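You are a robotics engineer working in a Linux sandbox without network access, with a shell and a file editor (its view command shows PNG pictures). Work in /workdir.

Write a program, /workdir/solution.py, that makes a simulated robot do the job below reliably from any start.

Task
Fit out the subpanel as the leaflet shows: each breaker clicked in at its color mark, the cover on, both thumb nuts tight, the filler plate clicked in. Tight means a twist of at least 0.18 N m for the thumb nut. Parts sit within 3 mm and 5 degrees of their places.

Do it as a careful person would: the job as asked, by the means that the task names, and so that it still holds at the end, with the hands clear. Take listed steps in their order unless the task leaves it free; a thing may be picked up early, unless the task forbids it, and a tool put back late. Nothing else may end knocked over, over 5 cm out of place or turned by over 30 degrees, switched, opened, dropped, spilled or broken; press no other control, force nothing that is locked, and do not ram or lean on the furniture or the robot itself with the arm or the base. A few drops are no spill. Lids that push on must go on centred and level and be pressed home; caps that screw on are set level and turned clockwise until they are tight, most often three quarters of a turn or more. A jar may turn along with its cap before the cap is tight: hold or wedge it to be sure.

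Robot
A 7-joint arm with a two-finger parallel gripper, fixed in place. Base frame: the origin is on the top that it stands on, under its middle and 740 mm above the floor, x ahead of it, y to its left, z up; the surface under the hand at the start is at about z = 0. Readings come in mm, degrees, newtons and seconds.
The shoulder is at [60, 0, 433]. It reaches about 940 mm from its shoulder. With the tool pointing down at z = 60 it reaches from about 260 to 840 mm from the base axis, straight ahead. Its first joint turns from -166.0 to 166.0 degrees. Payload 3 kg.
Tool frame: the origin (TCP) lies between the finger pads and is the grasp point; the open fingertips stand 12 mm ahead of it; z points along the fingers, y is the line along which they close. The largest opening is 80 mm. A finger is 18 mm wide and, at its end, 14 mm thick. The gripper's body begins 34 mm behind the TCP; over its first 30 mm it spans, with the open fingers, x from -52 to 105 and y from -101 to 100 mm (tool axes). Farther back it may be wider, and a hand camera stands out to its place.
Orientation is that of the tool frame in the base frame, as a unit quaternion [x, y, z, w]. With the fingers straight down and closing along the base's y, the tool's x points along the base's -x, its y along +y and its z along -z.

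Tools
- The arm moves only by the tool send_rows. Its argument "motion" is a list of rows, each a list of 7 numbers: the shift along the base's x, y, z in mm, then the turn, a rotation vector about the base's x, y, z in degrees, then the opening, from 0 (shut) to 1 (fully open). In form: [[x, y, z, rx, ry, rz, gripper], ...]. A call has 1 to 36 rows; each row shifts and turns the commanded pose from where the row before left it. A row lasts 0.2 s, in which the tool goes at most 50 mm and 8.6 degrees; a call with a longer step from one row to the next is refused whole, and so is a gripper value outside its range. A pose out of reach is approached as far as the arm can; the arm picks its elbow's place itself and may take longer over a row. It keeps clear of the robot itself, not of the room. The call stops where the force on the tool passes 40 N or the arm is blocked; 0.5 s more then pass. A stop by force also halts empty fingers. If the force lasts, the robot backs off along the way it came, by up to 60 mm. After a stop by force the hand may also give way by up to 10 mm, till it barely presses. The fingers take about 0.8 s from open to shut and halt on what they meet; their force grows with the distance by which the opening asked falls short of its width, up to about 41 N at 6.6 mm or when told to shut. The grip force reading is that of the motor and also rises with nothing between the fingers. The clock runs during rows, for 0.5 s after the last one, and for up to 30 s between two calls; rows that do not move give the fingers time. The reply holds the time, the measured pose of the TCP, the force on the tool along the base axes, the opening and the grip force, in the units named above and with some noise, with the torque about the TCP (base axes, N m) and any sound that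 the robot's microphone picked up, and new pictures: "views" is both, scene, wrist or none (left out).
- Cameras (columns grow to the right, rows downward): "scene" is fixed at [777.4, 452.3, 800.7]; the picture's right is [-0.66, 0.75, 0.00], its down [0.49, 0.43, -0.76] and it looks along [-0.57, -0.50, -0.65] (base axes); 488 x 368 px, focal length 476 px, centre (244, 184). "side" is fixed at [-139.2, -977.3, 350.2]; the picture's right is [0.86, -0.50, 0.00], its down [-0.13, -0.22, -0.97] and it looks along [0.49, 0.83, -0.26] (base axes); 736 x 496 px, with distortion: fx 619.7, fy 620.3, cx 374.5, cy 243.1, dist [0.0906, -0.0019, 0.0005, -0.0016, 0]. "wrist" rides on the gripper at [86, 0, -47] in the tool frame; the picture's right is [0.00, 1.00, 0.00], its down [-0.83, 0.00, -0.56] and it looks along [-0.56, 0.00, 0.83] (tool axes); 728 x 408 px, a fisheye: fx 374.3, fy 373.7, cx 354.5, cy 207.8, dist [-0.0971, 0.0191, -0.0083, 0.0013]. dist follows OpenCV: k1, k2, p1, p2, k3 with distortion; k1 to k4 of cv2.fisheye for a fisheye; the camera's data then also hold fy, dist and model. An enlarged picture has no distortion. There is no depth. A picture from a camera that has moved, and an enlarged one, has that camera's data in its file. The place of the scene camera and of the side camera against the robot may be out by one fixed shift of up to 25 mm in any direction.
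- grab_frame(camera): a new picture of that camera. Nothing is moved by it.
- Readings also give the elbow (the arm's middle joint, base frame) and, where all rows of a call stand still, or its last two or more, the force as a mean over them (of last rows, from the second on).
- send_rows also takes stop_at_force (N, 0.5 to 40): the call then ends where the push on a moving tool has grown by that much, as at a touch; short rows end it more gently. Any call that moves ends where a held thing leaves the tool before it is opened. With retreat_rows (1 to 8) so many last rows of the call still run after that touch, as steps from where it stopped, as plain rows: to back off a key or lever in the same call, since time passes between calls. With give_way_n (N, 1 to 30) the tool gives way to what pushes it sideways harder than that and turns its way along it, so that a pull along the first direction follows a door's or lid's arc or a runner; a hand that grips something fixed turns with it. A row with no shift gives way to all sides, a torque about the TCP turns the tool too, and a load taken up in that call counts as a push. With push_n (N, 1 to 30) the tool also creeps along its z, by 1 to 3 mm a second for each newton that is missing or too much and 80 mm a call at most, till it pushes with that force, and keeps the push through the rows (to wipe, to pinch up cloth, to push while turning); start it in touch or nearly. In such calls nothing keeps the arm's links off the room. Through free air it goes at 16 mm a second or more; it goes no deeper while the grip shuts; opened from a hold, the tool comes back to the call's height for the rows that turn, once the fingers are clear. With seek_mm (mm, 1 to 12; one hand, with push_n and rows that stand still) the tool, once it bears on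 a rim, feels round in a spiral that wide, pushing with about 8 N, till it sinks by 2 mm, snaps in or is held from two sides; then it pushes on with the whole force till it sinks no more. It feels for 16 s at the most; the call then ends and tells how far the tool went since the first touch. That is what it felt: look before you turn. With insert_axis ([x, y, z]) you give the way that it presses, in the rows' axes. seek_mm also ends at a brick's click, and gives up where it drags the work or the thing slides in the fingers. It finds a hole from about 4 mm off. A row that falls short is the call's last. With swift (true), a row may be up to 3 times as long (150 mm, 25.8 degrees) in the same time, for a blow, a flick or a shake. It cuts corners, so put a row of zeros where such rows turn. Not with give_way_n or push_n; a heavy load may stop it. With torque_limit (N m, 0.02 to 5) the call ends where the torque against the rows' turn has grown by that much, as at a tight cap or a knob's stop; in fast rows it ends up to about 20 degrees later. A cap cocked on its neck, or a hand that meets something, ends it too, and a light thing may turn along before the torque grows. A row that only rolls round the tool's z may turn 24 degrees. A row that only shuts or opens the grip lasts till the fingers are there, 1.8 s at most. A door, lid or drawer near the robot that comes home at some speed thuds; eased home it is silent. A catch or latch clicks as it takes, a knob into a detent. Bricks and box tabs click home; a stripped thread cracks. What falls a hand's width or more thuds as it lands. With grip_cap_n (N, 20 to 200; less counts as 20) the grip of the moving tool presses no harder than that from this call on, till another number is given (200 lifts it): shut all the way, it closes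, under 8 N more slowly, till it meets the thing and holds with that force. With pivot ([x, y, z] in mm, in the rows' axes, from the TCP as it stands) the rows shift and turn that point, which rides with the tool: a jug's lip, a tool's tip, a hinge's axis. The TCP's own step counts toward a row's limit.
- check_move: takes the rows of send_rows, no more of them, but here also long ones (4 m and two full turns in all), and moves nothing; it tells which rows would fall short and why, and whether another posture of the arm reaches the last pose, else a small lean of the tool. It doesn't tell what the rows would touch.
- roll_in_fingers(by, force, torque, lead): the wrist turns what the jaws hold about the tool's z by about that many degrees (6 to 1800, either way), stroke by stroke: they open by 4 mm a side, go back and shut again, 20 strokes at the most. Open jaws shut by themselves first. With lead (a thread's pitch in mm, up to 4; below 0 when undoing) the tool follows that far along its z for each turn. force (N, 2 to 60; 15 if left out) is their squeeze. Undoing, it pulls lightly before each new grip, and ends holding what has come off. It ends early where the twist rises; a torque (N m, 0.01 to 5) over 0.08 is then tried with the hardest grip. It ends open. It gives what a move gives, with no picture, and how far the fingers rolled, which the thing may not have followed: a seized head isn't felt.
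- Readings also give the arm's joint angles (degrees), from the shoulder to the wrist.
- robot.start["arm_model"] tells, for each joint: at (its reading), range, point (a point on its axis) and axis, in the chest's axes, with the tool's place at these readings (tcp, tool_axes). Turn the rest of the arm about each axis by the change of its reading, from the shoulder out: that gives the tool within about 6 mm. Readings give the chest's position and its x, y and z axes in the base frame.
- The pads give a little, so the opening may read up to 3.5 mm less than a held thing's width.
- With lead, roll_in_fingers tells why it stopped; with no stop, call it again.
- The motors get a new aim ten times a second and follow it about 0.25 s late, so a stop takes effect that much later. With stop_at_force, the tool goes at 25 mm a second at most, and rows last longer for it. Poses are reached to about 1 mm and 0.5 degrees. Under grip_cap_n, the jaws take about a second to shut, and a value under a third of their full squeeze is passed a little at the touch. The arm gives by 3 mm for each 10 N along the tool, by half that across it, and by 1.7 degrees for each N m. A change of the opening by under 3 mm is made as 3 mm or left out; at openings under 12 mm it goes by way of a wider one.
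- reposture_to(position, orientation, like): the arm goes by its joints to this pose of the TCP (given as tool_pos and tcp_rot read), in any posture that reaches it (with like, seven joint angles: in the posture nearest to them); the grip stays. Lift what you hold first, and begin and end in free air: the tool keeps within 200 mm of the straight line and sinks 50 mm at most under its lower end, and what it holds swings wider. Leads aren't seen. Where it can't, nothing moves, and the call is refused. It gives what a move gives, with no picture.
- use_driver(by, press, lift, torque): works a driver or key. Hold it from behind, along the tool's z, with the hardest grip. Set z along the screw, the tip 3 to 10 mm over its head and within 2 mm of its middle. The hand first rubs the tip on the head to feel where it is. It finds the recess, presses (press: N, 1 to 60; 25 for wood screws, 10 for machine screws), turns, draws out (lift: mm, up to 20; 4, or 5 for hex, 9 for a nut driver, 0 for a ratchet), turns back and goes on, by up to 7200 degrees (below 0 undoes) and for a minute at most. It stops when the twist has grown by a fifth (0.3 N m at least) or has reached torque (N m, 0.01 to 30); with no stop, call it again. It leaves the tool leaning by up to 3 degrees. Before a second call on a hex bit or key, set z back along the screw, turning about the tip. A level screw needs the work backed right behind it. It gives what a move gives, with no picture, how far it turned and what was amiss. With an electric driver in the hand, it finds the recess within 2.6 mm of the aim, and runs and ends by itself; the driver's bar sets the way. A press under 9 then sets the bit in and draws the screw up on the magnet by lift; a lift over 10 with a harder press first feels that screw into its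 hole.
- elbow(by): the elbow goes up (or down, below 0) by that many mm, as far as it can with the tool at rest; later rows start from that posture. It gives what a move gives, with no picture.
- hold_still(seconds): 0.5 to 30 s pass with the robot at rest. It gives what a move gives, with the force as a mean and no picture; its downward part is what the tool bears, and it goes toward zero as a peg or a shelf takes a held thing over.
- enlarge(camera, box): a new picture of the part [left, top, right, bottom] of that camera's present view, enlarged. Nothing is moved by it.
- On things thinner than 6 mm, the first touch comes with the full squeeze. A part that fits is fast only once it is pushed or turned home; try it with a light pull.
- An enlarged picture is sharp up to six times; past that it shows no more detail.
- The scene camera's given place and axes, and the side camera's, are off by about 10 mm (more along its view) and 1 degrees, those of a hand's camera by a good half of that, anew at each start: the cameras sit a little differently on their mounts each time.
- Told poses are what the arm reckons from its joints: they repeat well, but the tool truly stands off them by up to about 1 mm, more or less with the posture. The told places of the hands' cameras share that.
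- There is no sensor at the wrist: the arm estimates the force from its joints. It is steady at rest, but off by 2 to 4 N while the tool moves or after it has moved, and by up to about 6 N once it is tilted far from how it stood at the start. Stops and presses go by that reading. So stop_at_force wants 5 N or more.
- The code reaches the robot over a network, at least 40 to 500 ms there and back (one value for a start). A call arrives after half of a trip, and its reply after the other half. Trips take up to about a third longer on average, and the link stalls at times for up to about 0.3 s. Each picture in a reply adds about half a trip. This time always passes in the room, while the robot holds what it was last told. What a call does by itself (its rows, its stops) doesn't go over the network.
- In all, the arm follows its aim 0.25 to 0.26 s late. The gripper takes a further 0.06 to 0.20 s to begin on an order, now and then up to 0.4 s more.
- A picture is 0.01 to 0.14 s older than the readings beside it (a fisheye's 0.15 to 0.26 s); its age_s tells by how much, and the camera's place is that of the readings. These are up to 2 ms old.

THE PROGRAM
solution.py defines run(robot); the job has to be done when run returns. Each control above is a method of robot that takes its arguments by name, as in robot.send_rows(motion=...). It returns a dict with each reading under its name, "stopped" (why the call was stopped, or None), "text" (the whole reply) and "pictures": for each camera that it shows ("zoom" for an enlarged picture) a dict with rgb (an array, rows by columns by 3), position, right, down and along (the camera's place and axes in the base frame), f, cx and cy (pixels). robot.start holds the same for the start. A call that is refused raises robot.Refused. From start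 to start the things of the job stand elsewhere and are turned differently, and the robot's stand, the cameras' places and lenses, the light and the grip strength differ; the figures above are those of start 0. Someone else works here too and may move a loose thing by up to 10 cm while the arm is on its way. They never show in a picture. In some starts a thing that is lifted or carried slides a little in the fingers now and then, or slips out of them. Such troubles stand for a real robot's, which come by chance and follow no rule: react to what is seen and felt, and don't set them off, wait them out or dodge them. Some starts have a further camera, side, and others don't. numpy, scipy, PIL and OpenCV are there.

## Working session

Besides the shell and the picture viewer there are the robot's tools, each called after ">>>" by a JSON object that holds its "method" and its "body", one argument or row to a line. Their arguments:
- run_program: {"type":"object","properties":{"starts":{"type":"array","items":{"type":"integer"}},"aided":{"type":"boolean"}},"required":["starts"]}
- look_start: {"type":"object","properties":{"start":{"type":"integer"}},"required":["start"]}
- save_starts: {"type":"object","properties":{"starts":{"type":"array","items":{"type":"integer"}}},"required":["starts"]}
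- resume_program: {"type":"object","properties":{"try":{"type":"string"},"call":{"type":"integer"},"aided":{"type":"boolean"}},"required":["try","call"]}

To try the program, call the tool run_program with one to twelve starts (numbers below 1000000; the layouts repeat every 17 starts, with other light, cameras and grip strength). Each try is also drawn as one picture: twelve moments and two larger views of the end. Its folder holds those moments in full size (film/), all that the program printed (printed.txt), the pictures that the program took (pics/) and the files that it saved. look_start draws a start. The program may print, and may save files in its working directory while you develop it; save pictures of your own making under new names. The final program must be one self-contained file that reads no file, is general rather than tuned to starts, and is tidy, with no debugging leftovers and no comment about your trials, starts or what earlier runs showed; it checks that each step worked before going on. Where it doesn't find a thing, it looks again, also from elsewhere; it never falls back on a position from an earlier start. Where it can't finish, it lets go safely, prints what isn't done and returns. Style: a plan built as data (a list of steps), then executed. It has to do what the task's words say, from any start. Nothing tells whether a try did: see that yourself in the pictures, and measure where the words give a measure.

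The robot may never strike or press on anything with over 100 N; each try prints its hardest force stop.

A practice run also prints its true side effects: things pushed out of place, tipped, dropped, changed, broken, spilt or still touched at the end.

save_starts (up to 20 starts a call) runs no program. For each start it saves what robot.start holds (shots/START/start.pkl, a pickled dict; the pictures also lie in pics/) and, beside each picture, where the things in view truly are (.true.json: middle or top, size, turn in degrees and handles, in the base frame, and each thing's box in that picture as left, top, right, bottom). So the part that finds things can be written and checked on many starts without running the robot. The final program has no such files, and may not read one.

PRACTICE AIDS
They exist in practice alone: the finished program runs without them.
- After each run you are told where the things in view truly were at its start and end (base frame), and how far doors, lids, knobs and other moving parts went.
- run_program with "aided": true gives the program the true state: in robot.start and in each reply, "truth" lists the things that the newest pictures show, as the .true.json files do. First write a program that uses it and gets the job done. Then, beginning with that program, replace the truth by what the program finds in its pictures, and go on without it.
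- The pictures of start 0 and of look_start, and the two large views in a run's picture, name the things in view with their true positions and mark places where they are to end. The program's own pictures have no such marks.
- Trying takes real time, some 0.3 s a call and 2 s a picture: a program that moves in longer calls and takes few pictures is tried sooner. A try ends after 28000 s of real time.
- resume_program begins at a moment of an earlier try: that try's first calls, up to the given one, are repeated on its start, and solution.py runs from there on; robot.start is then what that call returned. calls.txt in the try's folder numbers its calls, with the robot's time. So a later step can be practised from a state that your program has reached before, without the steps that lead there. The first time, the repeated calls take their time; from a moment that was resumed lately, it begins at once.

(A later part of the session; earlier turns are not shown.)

```bash
cd /workdir && for d in runs/019_*; do echo == $d; ls $d; cat $d/log.txt | head -80; done
```

```text
== runs/019_start1003
calls.txt
film
film.png
log.txt
moves.txt
pics
printed.txt
solution.py
state_40.pkl
state_52.pkl
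state_62.pkl
[5 t7 p1] found panel [305.72 -47.27  43.53] -90.0 [0.61 0.43] err [-105.3  217.7    6.5]
[8 t11 p2] found leaflet [ 550.9  -111.57  131.35] -89.0 [0.89 0.7 ] err [139.9 153.4  94.3]
[12 t16 p3] align 2 [ -0.45  -0.06 -11.33  -0.23  -0.15  -0.4 ] panel [303.98 -50.3   -0.03] -89.02 res [0.52, 0.35]
[14 t23 p4] align 3 [  6.09  -4.08 -10.79  -0.85  -0.56  -0.46] panel [306.79 -51.4    0.65] -89.58 res [0.7, 0.68, 1.04]
[18 t28 p5] align 4 [ 4.16 -1.17 -7.98 -0.34 -0.55  0.18] panel [307.47 -50.23   0.34] -90.11 res [0.69, 0.86, 1.23, 0.37]
[20 t32 p6] align 5 [ 3.77 -2.34 -8.38 -0.5  -0.49  0.19] panel [308.24 -50.45   0.48] -90.13 res [0.74, 0.97, 1.25, 0.57, 0.59]
[22 t35 p7] align 6 [ 3.13 -0.61 -9.31 -0.36 -0.37  0.07] panel [308.85 -50.43   1.82] -90.08 res [0.71, 1.14, 1.33, 0.78, 0.56, 0.64]
[24 t39 p8] align 7 [  2.69   0.82 -10.49  -0.28  -0.25  -0.12] panel [309.01 -50.81   3.56] -89.91 res [0.68, 1.3, 1.32, 0.93, 0.56, 0.41, 0.52]
[24 t39 p8] align 7 [ 3.36 -0.72 -7.9  -0.29 -0.45  0.27] panel [309.64 -50.02   0.57] -90.41 res [0.54, 0.56, 0.25, 0.42, 0.19, 0.34, 0.22]
[28 t49 p9] found cover [280.69 275.28  14.29] -91.3 [0.84 0.68] err [1.7 0.3 1.3]
[32 t54 p11] identify [ 125. -515.] ('thumb nut', array([ 126., -515.,    8.]), array([ 0., -0.,  1.]), 'err [-0.5 -1.  -0. ]')
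[33 t54 p12] identify [ 374. -585.] ('thumb nut', array([ 377., -589.,    8.]), array([ 0., -0.,  1.]), 'err [-0.3 -2.1 -0. ]')
[34 t54 p13] identify [ 416. -252.] ('green breaker', array([ 413., -267.,   37.]), array([-0., -0.,  1.]), 'err [ 1.6 -1.9 -0.3]')
[35 t54 p14] identify [ 251. -329.] ('red breaker', array([ 248., -338.,   12.]), array([ 1.,  0., -0.]), 'err [ 1.4 -0.8  0.3]')
[36 t54 p15] identify [ 178. -427.] ('yellow breaker', array([ 184., -429.,   37.]), array([ 0., -0.,  1.]), 'err [ 1.1 -1.  -0. ]')
[37 t54 p16] identify [ 489. -392.] ('blue breaker', array([ 495., -399.,   12.]), array([ 1., -0., -0.]), 'err [ 1.9 -2.9  0. ]')
[38 t54 p17] identify [ 377. -385.] ('red breaker', array([ 376., -377.,   12.]), array([1., 0., 0.]), 'err [ 1.1 -1.8  0.2]')
[39 t54 p18] identify [ 118. -259.] ('blue breaker', array([ 138., -273.,   37.]), array([-0., -0.,  1.]), 'err [ 1.2  0.3 -0.4]')
[40 t54 p19] identify [ 230. -578.] ('filler plate', array([ 233., -581.,   12.]), array([-0.,  0.,  1.]), 'err [ 0.  -1.7 -0.8]')
[40 t54 p19] LEG the blue breaker at slot 1 final cost 36 tilt 0 w 42 [ 138. -273.   37.] -> [280.  39.  41.] [ -92.   23.   28.  148.  137.  -16. -128.] 0.3s
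[45 t76 p20] confirm True blue breaker [0.69 0.46] moved [1.8 0.3] [ 137.14 -274.13   36.8 ] err [ 0.1 -1.1 -0.2]
      #46 check_move ['every row is in reach']
      #50 send_rows ['stopped in row 2: the force on the tool passed its limit at 40 N (the readings are from after the stop); the commanded pose is now the measured one']
the blue breaker at slot 1: the arm did not get there: stopped in row 2: the force on the tool passed its limit at 40 N (the readings are from after the stop); the commanded pose is now the measured one
[50 t83 p20] RECOVER
[52 t85 p20] LEG the blue breaker at slot 1 final cost 36 tilt 0 w 42 [ 137. -274.   37.] -> [280.  39.  41.] [ -93.   23.   29.  148.  136.  -16. -128.] 0.3s
[55 t87 p21] confirm True blue breaker [0.69 0.46] moved [0.2 0.2] [ 137.03 -274.1    36.98] err [ 1.  -1.1 -0. ]
      #56 check_move ['every row is in reach']
the blue breaker at slot 1: the arm did not get there: stopped in row 2: the force on the tool changed by as much as was asked; the commanded pose now lies on the row's line, as far along as the tool got
[60 t94 p21] RECOVER
[62 t96 p21] LEG the blue breaker at slot 1 final cost 37 tilt 0 w 42 [ 137. -274.   37.] -> [280.  39.  41.] [ -93.   23.   29.  148.  136.  -16. -128.] 0.3s
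[65 t98 p22] confirm True blue breaker [0.69 0.47] moved [0.4 0.1] [ 137.3  -273.88   36.95] err [ 0.3 -0.9 -0.1]
      #66 check_move ['every row is in reach']
[71 t106 p22] took gap 41.4 off [-0.15  0.15  0.05  0.13  0.22 -0.1 ]
[74 t112 p23] hold 0.39 tool-frame shift [ 0.66  0.15 -0.64] turn [-0.1 -0.3 -0. ]
[79 t120 p23] lower 7.38 off [-0.02 -0.62] [ 1.1 -0.5 -1.6]
[81 t122 p24] hold 0.4 tool-frame shift [ 0.69  0.1  -0.6 ] turn [-0.1 -0.6  0.3]
[85 t129 p24] lower 6.48 off [0.08 0.28] [-0.6 -1.   2. ]
[87 t131 p25] hold 0.23 tool-frame shift [0.11 0.29 2.33] turn [-0.8  1.   0. ]
[92 t139 p25] lower 4.05 off [-0.06 -0.06] [0.6 1.2 0.4]
      #93 send_rows ['heard: snap', "stopped in row 5: the force on the tool changed by as much as was asked; the commanded pose now lies on the row's line, as far along as the tool got"]
[97 t145 p25] STEP the blue breaker at slot 1 True real 384
LEFT []
== runs/019_start1008
calls.txt
film
film.png
log.txt
moves.txt
pics
printed.txt
solution.py
state_111.pkl
state_130.pkl
state_142.pkl
state_91.pkl
[5 t7 p1] found panel [344.63 315.5   45.21] -0.0 [0.81 0.41] err [-204.4  -19.5   20.2]
[8 t11 p2] found leaflet [288.6  590.56 136.31] -0.7 [0.62 0.87] err [-260.4  255.6  111.3]
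[12 t18 p3] align 2 [-3.32  0.23 -5.03  0.01 -0.33 -0.4 ] panel [348.77 310.89  -0.02] 0.31 res [1.01, 0.32]
[14 t25 p4] align 3 [-1.97 -1.37 -3.03 -0.19 -0.57 -0.21] panel [349.75 310.48  -1.26] 0.07 res [1.07, 0.31, 0.57]
[18 t30 p5] align 4 [-4.71 -1.8  -1.28 -0.16 -0.33  0.25] panel [349.63 310.36  -1.28] -0.25 res [1.13, 0.53, 0.56, 0.32]
[20 t34 p6] align 5 [-3.75 -1.   -0.74 -0.02 -0.46  0.26] panel [349.71 309.92  -1.29] -0.23 res [1.13, 0.71, 0.61, 0.42, 0.47]
[22 t38 p7] align 6 [-2.82 -2.32 -0.42 -0.16 -0.59  0.19] panel [349.94 309.69  -2.01] -0.24 res [1.11, 0.82, 0.77, 0.37, 0.71, 0.69]
[24 t42 p8] align 7 [-2.95 -1.94 -0.65 -0.11 -0.6   0.32] panel [349.88 309.56  -1.63] -0.3 res [1.11, 0.96, 0.73, 0.29, 0.69, 0.9, 0.6]
[24 t42 p8] align 7 [-2.96 -0.91 -1.37  0.01 -0.68  0.58] panel [349.9  309.54  -0.53] -0.54 res [0.62, 0.86, 0.7, 0.36, 0.44, 0.85, 0.48]
[27 t48 p9] found cover [  9.06 339.24  12.23] -15.8 [0.79 0.52] err [ 2.1  0.2 -0.8]
[31 t53 p11] identify [865. 202.] ('thumb nut', array([866., 202.,   8.]), array([-0.,  0.,  1.]), 'err [ 2.3 -2.8 -0. ]')
[32 t53 p12] identify [515. 111.] ('blue breaker', array([522., 116.,  12.]), array([ 1., -0.,  0.]), 'err [ 1.3 -1.1  0.4]')
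[33 t53 p13] identify [721. 174.] ('yellow breaker', array([714., 169.,  12.]), array([ 1., -0., -0.]), 'err [ 1.4 -2.1  0.3]')
[34 t53 p14] identify [557. 345.] ('green breaker', array([551., 333.,  25.]), array([1., 0., 0.]), 'err [ 1.6 -2.1 -0.2]')
[35 t53 p15] identify [627. 142.] ('red breaker', array([618., 153.,  38.]), array([ 0., -0.,  1.]), 'err [ 0.9 -2.1 -0.4]')
[36 t53 p16] identify [669. 468.] None
[37 t53 p17] identify [669. 461.] None
[38 t53 p18] identify [662. 310.] None
[39 t53 p19] identify [658. 209.] None
[43 t72 p21] identify [740. 504.] ('blue breaker', array([740., 511.,  12.]), array([ 1., -0.,  0.]), 'err [ 2.9 -1.5  0.2]')
[44 t72 p22] identify [698. 319.] ('red breaker', array([667., 332.,  38.]), array([-0.,  0.,  1.]), 'err [ 2.1 -2.6 -0.4]')
[45 t72 p23] identify [-83. 742.] None
[46 t72 p24] identify [666. 466.] None
[47 t72 p25] identify [663. 469.] None
[48 t72 p26] identify [176. 903.] None
[52 t88 p28] identify [799. 277.] ('thumb nut', array([797., 274.,   8.]), array([-0., -0.,  1.]), 'err [ 1.1 -5.  -0.1]')
[53 t88 p29] identify [767. 239.] None
[57 t98 p31] identify [133. 797.] None
[58 t98 p32] identify [ 46. 734.] None
[59 t98 p33] identify [-374.  297.] None
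[60 t98 p34] identify [126. 762.] None
[61 t98 p35] identify [-241.  734.] None
[62 t98 p36] identify [-360.  279.] None
[66 t117 p38] identify [ 522. -178.] None
[67 t117 p39] identify [ 687. -129.] None
[71 t126 p41] identify [-133. -214.] None
[72 t126 p42] identify [-133. -109.] None
[73 t126 p43] identify [ 452. -280.] None
[74 t126 p44] identify [ -80. -214.] None
[75 t126 p45] identify [ -59. -266.] None
[76 t126 p46] identify [ 284. -116.] None
[80 t143 p48] identify [765. 248.] None
[81 t143 p49] identify [765. 248.] None
[85 t151 p51] identify [ 441. -445.] None
[86 t151 p52] identify [654. 206.] None
[87 t151 p53] identify [437. -49.] None
[91 t162 p55] identify [-96. 742.] ('filler plate', array([-95., 751.,  12.]), array([-0.,  0.,  1.]), 'err [-102.2  411.8   -0.8]')
[91 t162 p55] LEG the blue breaker at slot 1 stage cost 31 tilt 0 w 50 [522. 116.  12.] -> [482. 118.  12.] [  -6.   23.   17.  145.  -26.   15. -112.] 1.1s
[95 t172 p56] confirm True blue breaker [0.85 0.45] moved [2.4 0.1] [520.45 117.18  11.77] err [-0.6  0.2 -0.2]
      #96 check_move ['every row is in reach']
[101 t184 p56] took gap 50.2 off [-0.08 -0.3  -0.17  0.07  0.27  0.07]
[105 t194 p57] hold 0.43 tool-frame shift [-0.62  0.56  0.32] turn [ 0.4 -0.4 -0.1]
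[108 t201 p57] lower -0.1 off [0.99 0.95] [ 1.4  2.5 -1.8]
[111 t206 p57] LEG the blue breaker at slot 1 stage cost 38 tilt 22 w 42 [450. 100.  12.] -> [450. 100.   0.] [  83.   30.  -56.  156.  128.   28. -120.] 0.9s
[115 t214 p58] confirm True blue breaker [0.75 0.51] moved [2.1 0.3] [451.2  101.55  11.85] err [ 0.2  0.5 -0.2]
      #116 check_move ['every row is in reach']
[121 t225 p58] took gap 41.9 off [-0.28  0.04  0.13 -0.09 -0.03 -0.04]
[124 t231 p59] hold 0.64 tool-frame shift [-1.69  0.24  0.57] turn [0.1 1.8 0.1]
[127 t239 p59] lower -1.81 off [-0.3   0.45] [-2.4 -0.2  1.5]
[130 t243 p59] LEG the blue breaker at slot 1 final cost 13 tilt 0 w 42 [450. 100.  37.] -> [261. 280.  39.] [  29.   18.  -10.  153.   19.   10. -120.] 0.1s
[135 t250 p60] confirm True blue breaker [0.75 0.47] moved [1.7 0.5] [449.54  98.68  35.97] err [-1.5  0.7 -1. ]
      #136 check_move ['every row is in reach']
the blue breaker at slot 1: the arm did not get there: stopped in row 2: the force on the tool changed by as much as was asked; the commanded pose now lies on the row's line, as far along as the tool got
[140 t258 p60] RECOVER
[142 t261 p60] LEG the blue breaker at slot 1 final cost 13 tilt 0 w 42 [450.  99.  36.] -> [261. 280.  39.] [  28.   18.  -10.  153.   20.   10. -120.] 0.1s
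[145 t263 p61] confirm True blue breaker [0.75 0.48] moved [0.4 0.1] [449.24  98.94  35.83] err [-1.8  0.9 -1.2]
      #146 check_move ['every row is in reach']
[151 t273 p61] took gap 41.6 off [ 0.18 -0.2  -1.37 -0.1   0.15 -0.3 ]
[154 t279 p62] hold 0.4 tool-frame shift [-0.14  0.9   0.56] turn [ 0.  -0.1  0.3]
[159 t289 p62] lower 2.06 off [-0.34  0.03] [2.5 0.2 0. ]
      #160 send_rows ['heard: snap', "stopped in row 5: the force on the tool changed by as much as was asked; the commanded pose now lies on the row's line, as far along as the tool got"]
[164 t296 p62] STEP the blue breaker at slot 1 True real 803
LEFT []
== runs/019_start1013
calls.txt
film
film.png
log.txt
moves.txt
pics
printed.txt
solution.py
state_42.pkl
state_98.pkl
[5 t7 p1] found panel [306.05 -46.99  47.12] -90.6 [0.7  0.29] err [-21.9 206.   10.1]
[8 t10 p2] found leaflet [540.48  -2.6  135.32] -80.0 [0.86 0.4 ] err [ 58.5 309.4 123.3]
[12 t17 p3] align 2 [-1.42 -9.33 -6.65 -1.44  0.42  0.57] panel [312.64 -45.91  -0.02] -90.51 res [0.81, 0.31]
[14 t23 p4] align 3 [-0.52 -3.46 -2.27 -0.84  0.32 -0.45] panel [309.46 -49.74  -0.12] -89.69 res [0.85, 0.42, 0.42]
[18 t29 p5] align 4 [-3.13  0.82  0.31 -0.18  0.24  0.62] panel [309.8  -48.34  -0.  ] -90.87 res [0.91, 0.85, 0.33, 0.34]
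[20 t33 p6] align 5 [-2.39  0.44  0.08 -0.24  0.16  0.54] panel [310.   -48.75   0.05] -90.84 res [0.93, 0.88, 0.45, 0.4, 0.26]
[22 t37 p7] align 6 [-2.55  0.37 -0.2  -0.26  0.16  0.56] panel [310.19 -48.8    0.14] -90.87 res [0.93, 0.95, 0.47, 0.39, 0.25, 0.31]
[24 t40 p8] align 7 [-2.69  0.58 -0.19 -0.24  0.17  0.57] panel [310.32 -48.84   0.27] -90.89 res [0.94, 1.01, 0.47, 0.34, 0.26, 0.3, 0.31]
[24 t40 p8] align 7 [-2.82  0.51 -0.21 -0.28  0.22  0.49] panel [310.37 -48.97   0.33] -90.81 res [0.6, 0.94, 0.53, 0.36, 0.32, 0.33, 0.27]
[29 t50 p9] found cover [228.91 316.12  12.24] -99.1 [0.79 0.72] err [ 2.9  1.1 -0.8]
[33 t56 p11] identify [ 288. -551.] ('thumb nut', array([ 290., -552.,    8.]), array([-0., -0.,  1.]), 'err [-1.4 -0.9 -0. ]')
[34 t56 p12] identify [ 239. -506.] ('thumb nut', array([ 239., -509.,    8.]), array([ 0., -0.,  1.]), 'err [-0.7 -0.7 -0. ]')
[35 t56 p13] identify [ 327. -240.] ('green breaker', array([ 330., -254.,   37.]), array([-0., -0.,  1.]), 'err [ 2.4 -0.7 -0.4]')
[36 t56 p14] identify [  78. -289.] ('red breaker', array([  84., -281.,   12.]), array([ 1., -0., -0.]), 'err [ 1.3  1.5 -0.1]')
[37 t56 p15] identify [ 491. -313.] ('red breaker', array([ 483., -315.,   12.]), array([ 1.,  0., -0.]), 'err [ 0.6 -2.6 -0. ]')
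[38 t56 p16] identify [ 141. -415.] ('yellow breaker', array([ 150., -419.,   37.]), array([ 0., -0.,  1.]), 'err [ 0.2  1.3 -0.3]')
[39 t56 p17] identify [ 201. -240.] ('blue breaker', array([ 215., -256.,   36.]), array([-0., -0.,  1.]), 'err [ 1.7  0.2 -0.5]')
[40 t56 p18] identify [ 313. -450.] ('blue breaker', array([ 315., -450.,   37.]), array([ 0., -0.,  1.]), 'err [ 0.4 -0.8 -0.1]')
[41 t56 p19] identify [ 733. -285.] None
[42 t56 p20] identify [ 477. -506.] ('filler plate', array([ 480., -506.,   12.]), array([-0.,  0.,  1.]), 'err [-0.5 -2.  -0.8]')
[42 t56 p20] LEG the blue breaker at slot 1 final cost 34 tilt 0 w 42 [ 215. -256.   36.] -> [282.  40.  40.] [ -45.   24.  -21.  142. -150.  -17. -176.] 0.7s
[46 t81 p21] confirm True blue breaker [0.73 0.45] moved [1.1 0.2] [ 213.61 -256.06   36.55] err [ 0.6 -0.1 -0.5]
      #47 check_move ['every row is in reach']
[52 t90 p21] took gap 41.6 off [-0.26  0.3  -0.46  0.09 -0.1  -0.05]
[55 t96 p22] hold 0.39 tool-frame shift [ 0.06  0.48 -0.28] turn [0.  0.  0.4]
[59 t103 p22] lower 9.11 off [-0.68 -0.53] [1.  1.3 0.9]
[61 t106 p23] hold 0.36 tool-frame shift [-0.03  0.48 -0.55] turn [ 0.  -0.   0.6]
[65 t113 p23] lower 9.91 off [ 0.12 -0.23] [0.7 0.5 1. ]
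[67 t115 p24] hold 0.39 tool-frame shift [ 0.5   0.62 -0.81] turn [ 0.1 -0.6  0.5]
[71 t122 p24] lower 8.21 off [-1.16  0.27] [-1.8  1.6  2.7]
[73 t125 p25] hold 0.38 tool-frame shift [ 0.43  0.6  -0.66] turn [-0.  -0.6  0.4]
[77 t132 p25] lower 9.71 off [ 0.01 -0.53] [ 1.6 -1.9  3. ]
[79 t134 p26] hold 0.39 tool-frame shift [ 0.6   0.41 -0.64] turn [ 0.  -0.8  0.6]
[83 t141 p26] lower 9.91 off [-0.58 -0.51] [-0.1  0.1  0.6]
[85 t144 p27] hold 0.39 tool-frame shift [ 0.63  0.37 -0.49] turn [ 0.  -0.9  0.4]
[89 t151 p27] lower 7.7 off [-0.78 -0.04] [1.3 0.5 2.8]
[91 t154 p28] hold 0.39 tool-frame shift [ 0.39  0.32 -0.47] turn [ 0.  -0.8  0.4]
the blue breaker at slot 1: it does not click in
[91 t154 p28] RECOVER
[95 t165 p28] lower 0.35 off [ 1.86 -0.7 ] [0.7 0.4 0.9]
[98 t169 p28] LEG the blue breaker at slot 1 final cost 34 tilt 0 w 42 [ 214. -256.   37.] -> [282.  40.  40.] [ -46.   24.  -20.  143. -150.  -17. -176.] 0.6s
[102 t172 p29] confirm True blue breaker [0.74 0.47] moved [2.6 0.4] [ 215.96 -257.08   36.69] err [ 1.  -0.1 -0.3]
      #103 check_move ['every row is in reach']
[108 t181 p29] took gap 41.6 off [0.1  0.01 0.09 0.05 0.05 0.17]
[111 t187 p30] hold 0.4 tool-frame shift [-0.17  0.5  -0.42] turn [ 0.  -0.3  0.6]
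[116 t195 p30] lower 8.01 off [-1.18 -0.23] [0.8 1.1 0.1]
[118 t198 p31] hold 0.39 tool-frame shift [ 0.37  0.37 -0.44] turn [ 0.1 -0.5  0.7]
[122 t204 p31] lower 9.01 off [-0.68  0.57] [ 1.  -1.4  0.9]
[124 t207 p32] hold 0.4 tool-frame shift [-0.21  0.52 -0.46] turn [ 0.1 -0.4  0.7]
[128 t214 p32] lower 8.61 off [-0.66 -0.23] [-0.8  1.1  2.1]
[130 t216 p33] hold 0.39 tool-frame shift [-0.18  0.44 -0.62] turn [ 0.1 -0.4  0.8]
[134 t224 p33] lower 9.91 off [-0.29 -0.63] [0.9 0.6 0. ]
[136 t226 p34] hold 0.38 tool-frame shift [ 0.01  0.75 -0.31] turn [ 0.2 -0.3  0.7]
[140 t233 p34] lower 9.41 off [-0.88 -0.41] [0.5 0.8 1.6]
[142 t236 p35] hold 0.37 tool-frame shift [-0.19  0.37 -0.69] turn [ 0.2 -0.3  0.7]
[147 t244 p35] lower 0.9 off [-0.68 -0.24] [ 0.8  0.5 -0.2]
      #148 send_rows ['heard: snap', "stopped in row 4: the force on the tool changed by as much as was asked; the commanded pose now lies on the row's line, as far along as the tool got"]
[152 t251 p35] STEP the blue breaker at slot 1 True real 810
LEFT []
== runs/019_start1017
calls.txt
film
film.png
log.txt
moves.txt
pics
printed.txt
solution.py
state_58.pkl
state_62.pkl
state_80.pkl
[5 t8 p1] found panel [ 336.6  -197.18   47.43] 0.3 [0.79 0.41] err [-209.4  -54.2   22.4]
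[8 t13 p2] found leaflet [470.24  60.98 147.04] 10.4 [0.78 0.39] err [-75.8 204.  122. ]
[12 t20 p3] align 2 [11.16 -5.73 -6.45 -1.22  0.78 -1.15] panel [ 350.91 -186.86   -0.04] 1.77 res [0.4, 0.42]
[14 t27 p4] align 3 [18.41 -0.   -2.22 -0.65 -0.26 -1.06] panel [ 349.83 -189.72   -0.28] 1.45 res [0.63, 0.47, 0.32]
[18 t34 p5] align 4 [ 9.37  4.52 -1.2  -0.12 -0.26  2.13] panel [ 350.07 -190.27    0.18] -1.73 res [0.6, 0.83, 0.75, 0.29]
[20 t38 p6] align 5 [ 9.2   3.79 -1.31 -0.21 -0.21  2.  ] panel [ 350.3  -190.15    0.28] -1.66 res [0.66, 0.85, 0.79, 0.39, 0.7]
[22 t43 p7] align 6 [ 8.74  4.77 -1.57 -0.1  -0.12  1.93] panel [ 350.5  -190.25    0.98] -1.52 res [0.62, 0.96, 0.75, 0.39, 0.9, 0.5]
[24 t47 p8] align 7 [ 8.84  4.46 -1.48 -0.13 -0.18  2.06] panel [ 350.39 -190.21    0.79] -1.64 res [0.64, 0.9, 0.75, 0.38, 0.88, 0.67, 0.43]
[24 t47 p8] align 7 [ 8.63  4.93 -1.86 -0.08 -0.11  1.96] panel [ 350.31 -190.23    1.36] -1.52 res [0.33, 0.36, 0.59, 0.3, 0.93, 0.7, 0.36]
[28 t57 p9] found cover [  10.99 -299.49   13.97] -13.1 [0.71 0.6 ] err [-1.  -0.5  1. ]
[32 t62 p11] identify [ 565. -391.] ('yellow breaker', array([ 560., -388.,   12.]), array([ 1., -0., -0.]), 'err [-4.4 -7.5  0.5]')
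[33 t62 p12] identify [ 436. -440.] ('blue breaker', array([ 434., -439.,   13.]), array([ 1., -0., -0.]), 'err [-4.9 -5.6  0.7]')
[34 t62 p13] identify [ 614. -272.] ('red breaker', array([ 623., -272.,   13.]), array([ 1.,  0., -0.]), 'err [-0.5 -7.7  0.7]')
[35 t62 p14] identify [ 544. -143.] ('green breaker', array([ 548., -148.,   25.]), array([ 1., -0., -0.]), 'err [ 1.7 -5.1  0.1]')
[36 t62 p15] identify [ 719. -451.] ('thumb nut', array([ 723., -443.,    8.]), array([-0., -0.,  1.]), 'err [ -2.5 -11.7  -0. ]')
[37 t62 p16] identify [ 639. -164.] ('red breaker', array([ 636., -169.,   12.]), array([ 1., -0.,  0.]), 'err [ 1.7 -7.3  0.5]')
[38 t62 p17] identify [ 712. -132.] ('blue breaker', array([ 721., -149.,   13.]), array([ 1.,  0., -0.]), 'err [ 2.3 -8.4  0.6]')
[39 t62 p18] identify [663.   4.] None
[40 t62 p19] identify [744. -48.] ('filler plate', array([746., -47.,  12.]), array([ 0., -0.,  1.]), 'err [ 4.9 -9.4 -0.9]')
[41 t62 p20] identify [240. -20.] None
[42 t62 p21] identify [936. -45.] None
[43 t62 p22] identify [226.   4.] None
[44 t62 p23] identify [670. -41.] None
[45 t62 p24] identify [940. -45.] None
[49 t92 p26] identify [ 95. 260.] None
[50 t92 p27] identify [473. 246.] None
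[51 t92 p28] identify [193. 242.] None
[52 t92 p29] identify [368. 249.] None
[53 t92 p30] identify [560. 249.] None
[54 t92 p31] identify [158. 253.] None
[58 t111 p33] identify [ 739. -351.] ('thumb nut', array([ 743., -353.,    8.]), array([-0., -0.,  1.]), 'err [ -1.7 -14.3  -0. ]')
[58 t111 p33] LEG the blue breaker at slot 1 stage cost 35 tilt 13 w 42 [ 434. -439.   13.] -> [ 225. -425.    0.] [-90.  38.  32. 125. -18.  20. -64.] 1.3s
[62 t122 p34] confirm True blue breaker [0.82 0.46] moved [8.1 0.4] [ 440.22 -433.38   13.34] err [ 1.2 -0.4  1.3]
[62 t122 p34] LEG the blue breaker at slot 1 stage cost 35 tilt 13 w 42 [ 440. -433.   13.] -> [ 225. -425.    0.] [-89.  38.  31. 125. -17.  20. -64.] 1.3s
[65 t126 p35] confirm True blue breaker [0.83 0.47] moved [0.5 0.3] [ 439.79 -433.31   13.45] err [ 0.8 -0.3  1.5]
      #66 check_move ['every row is in reach']
[71 t138 p35] took gap 42.0 off [ 0.21 -0.14  0.22 -0.27 -0.07  0.09]
[74 t145 p36] hold 0.38 tool-frame shift [-0.86 -0.55 -0.37] turn [0.3 0.1 0.3]
[77 t152 p36] lower 0.73 off [-0.22  0.3 ] [ 1.  -1.8  1.5]
[80 t157 p36] LEG the blue breaker at slot 1 final cost 36 tilt 0 w 42 [ 225. -425.   37.] -> [ 261. -218.   41.] [   6.   58.  -66.  137.   81.   51. -120.] 0.1s
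[85 t165 p37] confirm True blue breaker [0.73 0.38] moved [0.6 1.9] [ 224.98 -424.55   37.32] err [1.  0.4 0.3]
      #86 check_move ['every row is in reach']
[91 t175 p37] took gap 41.6 off [-0.53 -0.17 -0.68 -0.33  0.24  0.39]
[94 t180 p38] hold 0.34 tool-frame shift [ 0.35 -0.27 -0.41] turn [ 0.3 -0.2 -0.1]
[98 t189 p38] lower 8.63 off [ 0.35 -0.43] [ 3.1 -1.6 -1.4]
[100 t192 p39] hold 0.34 tool-frame shift [ 0.47 -0.01 -0.91] turn [ 0.4 -0.5  0.2]
[105 t202 p39] lower 1.23 off [ 0.55 -0.83] [ 2.4 -2.  -2.6]
      #106 send_rows ['heard: snap', "stopped in row 5: the force on the tool changed by as much as was asked; the commanded pose now lies on the row's line, as far along as the tool got"]
[110 t210 p39] STEP the blue breaker at slot 1 True real 563
LEFT []
```

```bash
cd /workdir && cat src/a_geom.py src/c_view.py src/c_shapes.py
```

```text
import math
from collections import Counter
from collections.abc import Callable
from dataclasses import dataclass, replace
from functools import cache, cached_property
from itertools import chain, islice, product

import cv2
import numpy as np
from scipy.optimize import least_squares
from scipy.sparse.csgraph import dijkstra
from scipy.spatial.transform import Rotation

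# --------------------------------------------------------------------------
# Poses: 4x4 matrices, millimetres and degrees
# --------------------------------------------------------------------------

UP = np.array([0.0, 0.0, 1.0])


def pose(position=(0, 0, 0), turn=None):
    out = np.eye(4)
    out[:3, 3] = position
    if turn is not None:
        out[:3, :3] = turn
    return out


def shift(x=0.0, y=0.0, z=0.0):
    return pose((x, y, z))


def twist(vector):
    """The pose of a shift (first three numbers) and a rotation vector (last three)."""
    return pose(vector[:3], cv2.Rodrigues(np.radians(np.asarray(vector[3:6], float)))[0])


def turn(axis, degrees):
    vector = np.zeros(6)
    vector[3 + "xyz".index(axis)] = degrees
    return twist(vector)


def flat(x, y, yaw, z=0.0):
    return shift(x, y, z) @ turn("z", yaw)


def inv(T):
    return pose(-T[:3, :3].T @ T[:3, 3], T[:3, :3].T)


def apply(T, points):
    return np.asarray(points, float) @ T[:3, :3].T + T[:3, 3]


def rotvec(matrix):
    return Rotation.from_matrix(matrix).as_rotvec(degrees=True)


def apart(A, B):
    """Distance and angle between two poses."""
    return np.linalg.norm(A[:3, 3] - B[:3, 3]), np.linalg.norm(rotvec(A[:3, :3] @ B[:3, :3].T))


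def between(A, B, share):
    spin = twist(np.r_[0, 0, 0, share * rotvec(B[:3, :3] @ A[:3, :3].T)])
    return pose(A[:3, 3] + share * (B[:3, 3] - A[:3, 3]), spin[:3, :3] @ A[:3, :3])


def yaw_of(T):
    return math.degrees(math.atan2(T[1, 0], T[0, 0]))


def unit(v):
    v = np.asarray(v, float)
    return v / np.maximum(np.linalg.norm(v, axis=-1, keepdims=True), 1e-12)


def square_up(matrix):
    u, _, vt = np.linalg.svd(matrix)
    return u @ vt


def box(x0, x1, y0, y1, z0, z1):
    return np.array([[x0, y0, z0], [x1, y1, z1]], float)


def corners(b):
    return np.array([[b[i, 0], b[j, 1], b[k, 2]] for i in (0, 1) for j in (0, 1) for k in (0, 1)])


def rays_blocked(eye, points, boxes, slack=0.35):
    """Whether the line of sight from eye to each point passes through one of the boxes."""
    blocked = np.zeros(len(points), bool)
    ray = points - eye
    ray = np.where(np.abs(ray) < 1e-9, 1e-9, ray)
    for lo, hi in boxes:
        trim = np.minimum(slack, (hi - lo) / 3)
        a, b = (lo + trim - eye) / ray, (hi - trim - eye) / ray
        enter, leave = np.minimum(a, b).max(1), np.maximum(a, b).min(1)
        blocked |= (enter < leave) & (enter < 1) & (leave > 0)
    return blocked


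# --------------------------------------------------------------------------
# Pictures
# --------------------------------------------------------------------------

CAMERA_ON_TOOL = shift(86, 0, -47) @ turn("y", -34.2) @ turn("z", 90)


class View:
    """A picture of the wrist camera.

    mount corrects the camera's told place; screens are (pose, boxes) pairs that hide what is behind them."""

    def __init__(self, picture, mount, screens=()):
        self.screens = list(screens)
        self.rgb = picture["rgb"]
        self.size = np.array(self.rgb.shape[1::-1])
        axes = np.array([picture["right"], picture["down"], picture["along"]], float).T
        self.told = pose(picture["position"], square_up(axes))
        self.camera = self.told @ mount
        self.focal = np.array([picture["f"], picture.get("fy", picture["f"])])
        self.centre = np.array([picture["cx"], picture["cy"]])
        self.fisheye = picture["dist"] if picture.get("model") == "fisheye" else None
        self.smooth = cv2.GaussianBlur(self.rgb.astype(np.float32), (0, 0), 0.8)

    @property
    def eye(self):
        return self.camera[:3, 3]

    def pixels(self, points):
        """Where points in the camera's frame show."""
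        if self.fisheye is None:
            return self.centre + self.focal * points[..., :2] / np.maximum(points[..., 2:], 1e-3)
        off_axis = np.maximum(np.linalg.norm(points[..., :2], axis=-1, keepdims=True), 1e-9)
        angle = np.minimum(np.arctan2(off_axis, points[..., 2:]), 1.4)
        bent = angle * np.polyval([*self.fisheye[::-1], 1], angle ** 2)
        return self.centre + self.focal * points[..., :2] * bent / off_axis

    def project(self, points):
        return self.pixels(apply(inv(self.camera), points))

    def shows(self, pixels, margin=3):
        return ((pixels > margin) & (pixels < self.size - 1 - margin)).all(-1)

    def hides(self, points):
        hidden = np.zeros(points.shape[:-1], bool)
        for T, boxes in self.screens:
            back = inv(T)
            blocked = rays_blocked(apply(back, self.eye), apply(back, points.reshape(-1, 3)), boxes, slack=-1.5)
            hidden |= blocked.reshape(hidden.shape)
        return hidden

    def grain(self, points):
        """Millimetres to a pixel at the points."""
        return np.linalg.norm(points - self.eye, axis=-1) / self.focal[0]

    def sample(self, pixels):
        """Colours at an array of pixels with two leading dimensions."""
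        return cv2.remap(self.smooth, pixels.astype(np.float32), None, cv2.INTER_LINEAR,
                         borderMode=cv2.BORDER_REPLICATE)


# --------------------------------------------------------------------------
# The things of the job: boxes and labels, each in a frame on its underside
# --------------------------------------------------------------------------

def outline(b):
    """The edges of a box, or of a flat one."""
    points = np.unique(corners(b), axis=0)
    return [(p, q) for k, p in enumerate(points) for q in points[:k] if (p != q).sum() == 1]


def circle(x, y, z, radius, count=16):
    angles = np.linspace(0, 2 * math.pi, count + 1)
    points = [x, y, z] + radius / math.cos(math.pi / count) * np.c_[np.cos(angles), np.sin(angles), 0 * angles]
    return list(zip(points, points[1:]))


@dataclass
class Pinch:
    """A place for the pads: the axis along which they close, the width there, the point between
    them, and the height of a ledge that the fingers have to stay above."""
    axis: int
    width: float
    point: tuple
    ledge: float = -math.inf


class Shape:
    """blocks and labels are (paint, box) pairs; a label is a flat box on a block's face.

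    extras are boxes to keep clear of that are not looked for; the first pinch is the one for fitting;
    rests are the turns in which the thing lies still, upright first."""

    def __init__(self, blocks, labels=(), lines=None, more_lines=(), extras=(), pinches=(), rests=(),
                 grain=5.0, round=False):
        self.boxes = [b for _, b in blocks]
        self.bounds = np.array([np.min(self.boxes, (0, 1)), np.max(self.boxes, (0, 1))])
        self.middle = self.bounds.mean(0)
        self.bulk = [self.bounds] if round else self.boxes + list(extras)
        self.pinches, self.round = pinches, round
        if lines is None:
            lines = [edge for _, b in (*blocks, *labels) for edge in outline(b)]
        self.edges = np.array([*lines, *more_lines], float)
        spots = [spot for paint, b in blocks for spot in self.face_spots(paint, b, labels, grain)]
        self.spots, self.normals, self.paints = map(np.array, zip(*spots))
        self.rests = [self.resting(T) for T in rests or [np.eye(4)]]

    def resting(self, T):
        """T's turn, with the middle over the origin and the lowest corner at height zero."""
        lowest = min(apply(T, corners(b))[:, 2].min() for b in self.boxes)
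        return shift(*-apply(T, self.middle)[:2], -lowest) @ T

    @staticmethod
    def face_spots(paint, b, labels, grain):
        """Points spread over a block's faces, each with its normal times its area, and its paint."""
        size = b[1] - b[0]
        counts = np.maximum(1, np.round(size / grain)).astype(int)
        ticks = [lo + (np.arange(n) + 0.5) * length / n for lo, length, n in zip(b[0], size, counts)]
        for axis in range(3):
            area = np.delete(size / counts, axis).prod()
            for side, sign in ((0, -1), (1, 1)):
                grid = np.meshgrid(*ticks[:axis], b[side, axis], *ticks[axis + 1:])
                for point in np.stack(grid, -1).reshape(-1, 3):
                    under = [name for name, (lo, hi) in labels if ((point > lo - 0.4) & (point < hi + 0.4)).all()]
                    yield point, sign * area * np.eye(3)[axis], (under or [paint])[-1]


ALL_SIDES = [np.eye(4), turn("y", 90), turn("y", -90), turn("x", 90), turn("x", -90)]
COLOURS = ("blue", "red", "green", "yellow")
PITCH = 25.4
SHOULDER_TOP, NOSE_TOP, NOSE_HALF = 49.5, 63.5, 21.0


def breaker_shape(colour, poles, body="black", handle_top=74.0):
    half = poles * PITCH / 2 - 0.4
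    sides = [("white", box(x, x, -24, 20, 17.6, 41.6)) for x in (-half, half)] if body == "black" else []
    return Shape([(body, box(-half, half, -38, 38, 0, SHOULDER_TOP)),
                  (body, box(-half, half, -NOSE_HALF, NOSE_HALF, SHOULDER_TOP, NOSE_TOP)),
                  (colour, box(3.3 - half, half - 3.3, -16, -5.3, NOSE_TOP, handle_top))],
                 [(colour, box(1.3 - half, half - 1.3, -1, 20.5, 63.8, 63.8)), *sides],
                 pinches=[Pinch(1, 2 * NOSE_HALF, (0, 0, 56.5), SHOULDER_TOP), Pinch(0, 2 * half, (0, 0, 50)),
                          Pinch(2, NOSE_TOP, (0, 10, NOSE_TOP / 2)),
                          *[Pinch(2, SHOULDER_TOP, (0, y, SHOULDER_TOP / 2)) for y in (-33, 33)]],
                 rests=ALL_SIDES)


RIM, SEAT, SLOT_Y, STUD_TOP = 92.0, 40.0, -30.0, 104.0
STUDS = ((-105.0, 62.0), (105.0, 62.0))
COVER_TOP, FILLER_SEAT = 3.0, 88.0
MARKS = (("blue", 1), ("red", 1), ("green", 2), ("red", 1), ("blue", 1), ("yellow", 1))


def slot_x(first, poles=1):
    return (first + poles / 2 - 4) * PITCH


def panel_shape():
    firsts = np.cumsum([0] + [poles for _, poles in MARKS])
    cells = [(colour, box(slot_x(k, 0) + 1.16, slot_x(k + poles, 0) - 1.16, 18.1, 33.9, 57.4, 57.4))
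             for k, (colour, poles) in zip(firsts, MARKS)]
    strip = box(-101.7, 101.7, 17, 35, 50, 57.4)
    walls = [box(-135, 135, y, y + 3, 9, RIM) for y in (-110, 107)] + [box(x, x + 3, -110, 110, 9, RIM) for x in (-135, 132)]
    lugs = [box(x, x + 41.1, 48, 76, RIM - 3, RIM - 0.3) for x in (-132, 90.9)]
    flats = [box(-135, 135, -110, 110, RIM, RIM), box(-132, 132, -107, 107, RIM, RIM),
             *[b.clip(b[1] * [0, 0, 1] - [999, 999, 0]) for b in (strip, *lugs)], *[b for _, b in cells]]
    return Shape([*[("grey", b) for b in walls + lugs], ("black", box(-132, 132, -107, 107, 9, SEAT)), ("white", strip)],
                 cells, lines=[edge for b in flats for edge in outline(b)], grain=12.0,
                 extras=[box(-160, 160, -135, 135, 0, 9), *[box(x - 3, x + 3, y - 3, y + 3, RIM, STUD_TOP) for x, y in STUDS]])


def cover_shape():
    window = box(-102.4, 102.4, -52.2, -7.8, COVER_TOP, COVER_TOP)
    labels = [("white", box(-55, 55, 57, 93, COVER_TOP, COVER_TOP)), ("white", box(-102, 102, -94, -64, COVER_TOP, COVER_TOP))]
    bar = box(-30, 30, 22, 32, COVER_TOP, 25)
    sheets = [box(-135, 135, -110, -52.2, 0, COVER_TOP), box(-135, 135, -7.8, 110, 0, COVER_TOP),
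              *[box(x, x + 32.6, -52.2, -7.8, 0, COVER_TOP) for x in (-135, 102.4)]]
    flats = [box(-135, 135, -110, 110, COVER_TOP, COVER_TOP), window, bar, *[b for _, b in labels]]
    return Shape([*[("grey", b) for b in sheets], ("black", bar)], labels,
                 lines=[edge for b in flats for edge in outline(b)],
                 more_lines=[edge for x, y in STUDS for edge in circle(x, y, COVER_TOP, 3.6, 8)],
                 pinches=[Pinch(1, 10, (0, 27, 17), COVER_TOP)], grain=12.0)


def nut_shape():
    blocks = [box(-9.1, 9.1, -9.1, 9.1, 0, 16)] + [
        b for lo, hi in ((-12.2, -9.1), (9.1, 12.2)) for b in (box(lo, hi, -4.5, 4.5, 0, 16), box(-4.5, 4.5, lo, hi, 0, 16))]
    return Shape([("brass", b) for b in blocks], [("hole", box(-2, 2, -2, 2, z, z)) for z in (0, 16)],
                 lines=[edge for z in (0, 16) for radius, count in ((12.3, 24), (3.25, 12))
                        for edge in circle(0, 0, z, radius, count)],
                 pinches=[Pinch(1, 25, (0, 0, 15))], grain=2.6, round=True)


SHAPES = {
    "blue breaker": breaker_shape("blue", 1),
    "red breaker": breaker_shape("red", 1, handle_top=75.5),
    "green breaker": breaker_shape("green", 2),
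    "yellow breaker": breaker_shape("yellow", 1, body="white"),
    "filler plate": Shape([("black", box(-12.1, 12.1, -21.6, 21.6, 0, 7)), ("black", box(-12.1, 12.1, -26, 26, 7, 9.3)),
                           ("black", box(-10, 10, -2.2, 2.2, 9.3, 24.5))],
                          pinches=[Pinch(1, 4.4, (0, 0, 18), 10.5), Pinch(0, 24.2, (0, 0, 8))],
                          rests=ALL_SIDES[:3], grain=4.0),
    "thumb nut": nut_shape(),
    "cover": cover_shape(),
    "panel": panel_shape(),
    "leaflet": Shape([("paper", box(-210, 210, -152, 152, 0, 2))], lines=outline(box(-210, 210, -152, 152, 2, 2)),
                     extras=[box(-210, 210, -152, 60, -175, 0)], rests=[turn("x", 60.5)], grain=20.0),
}
```

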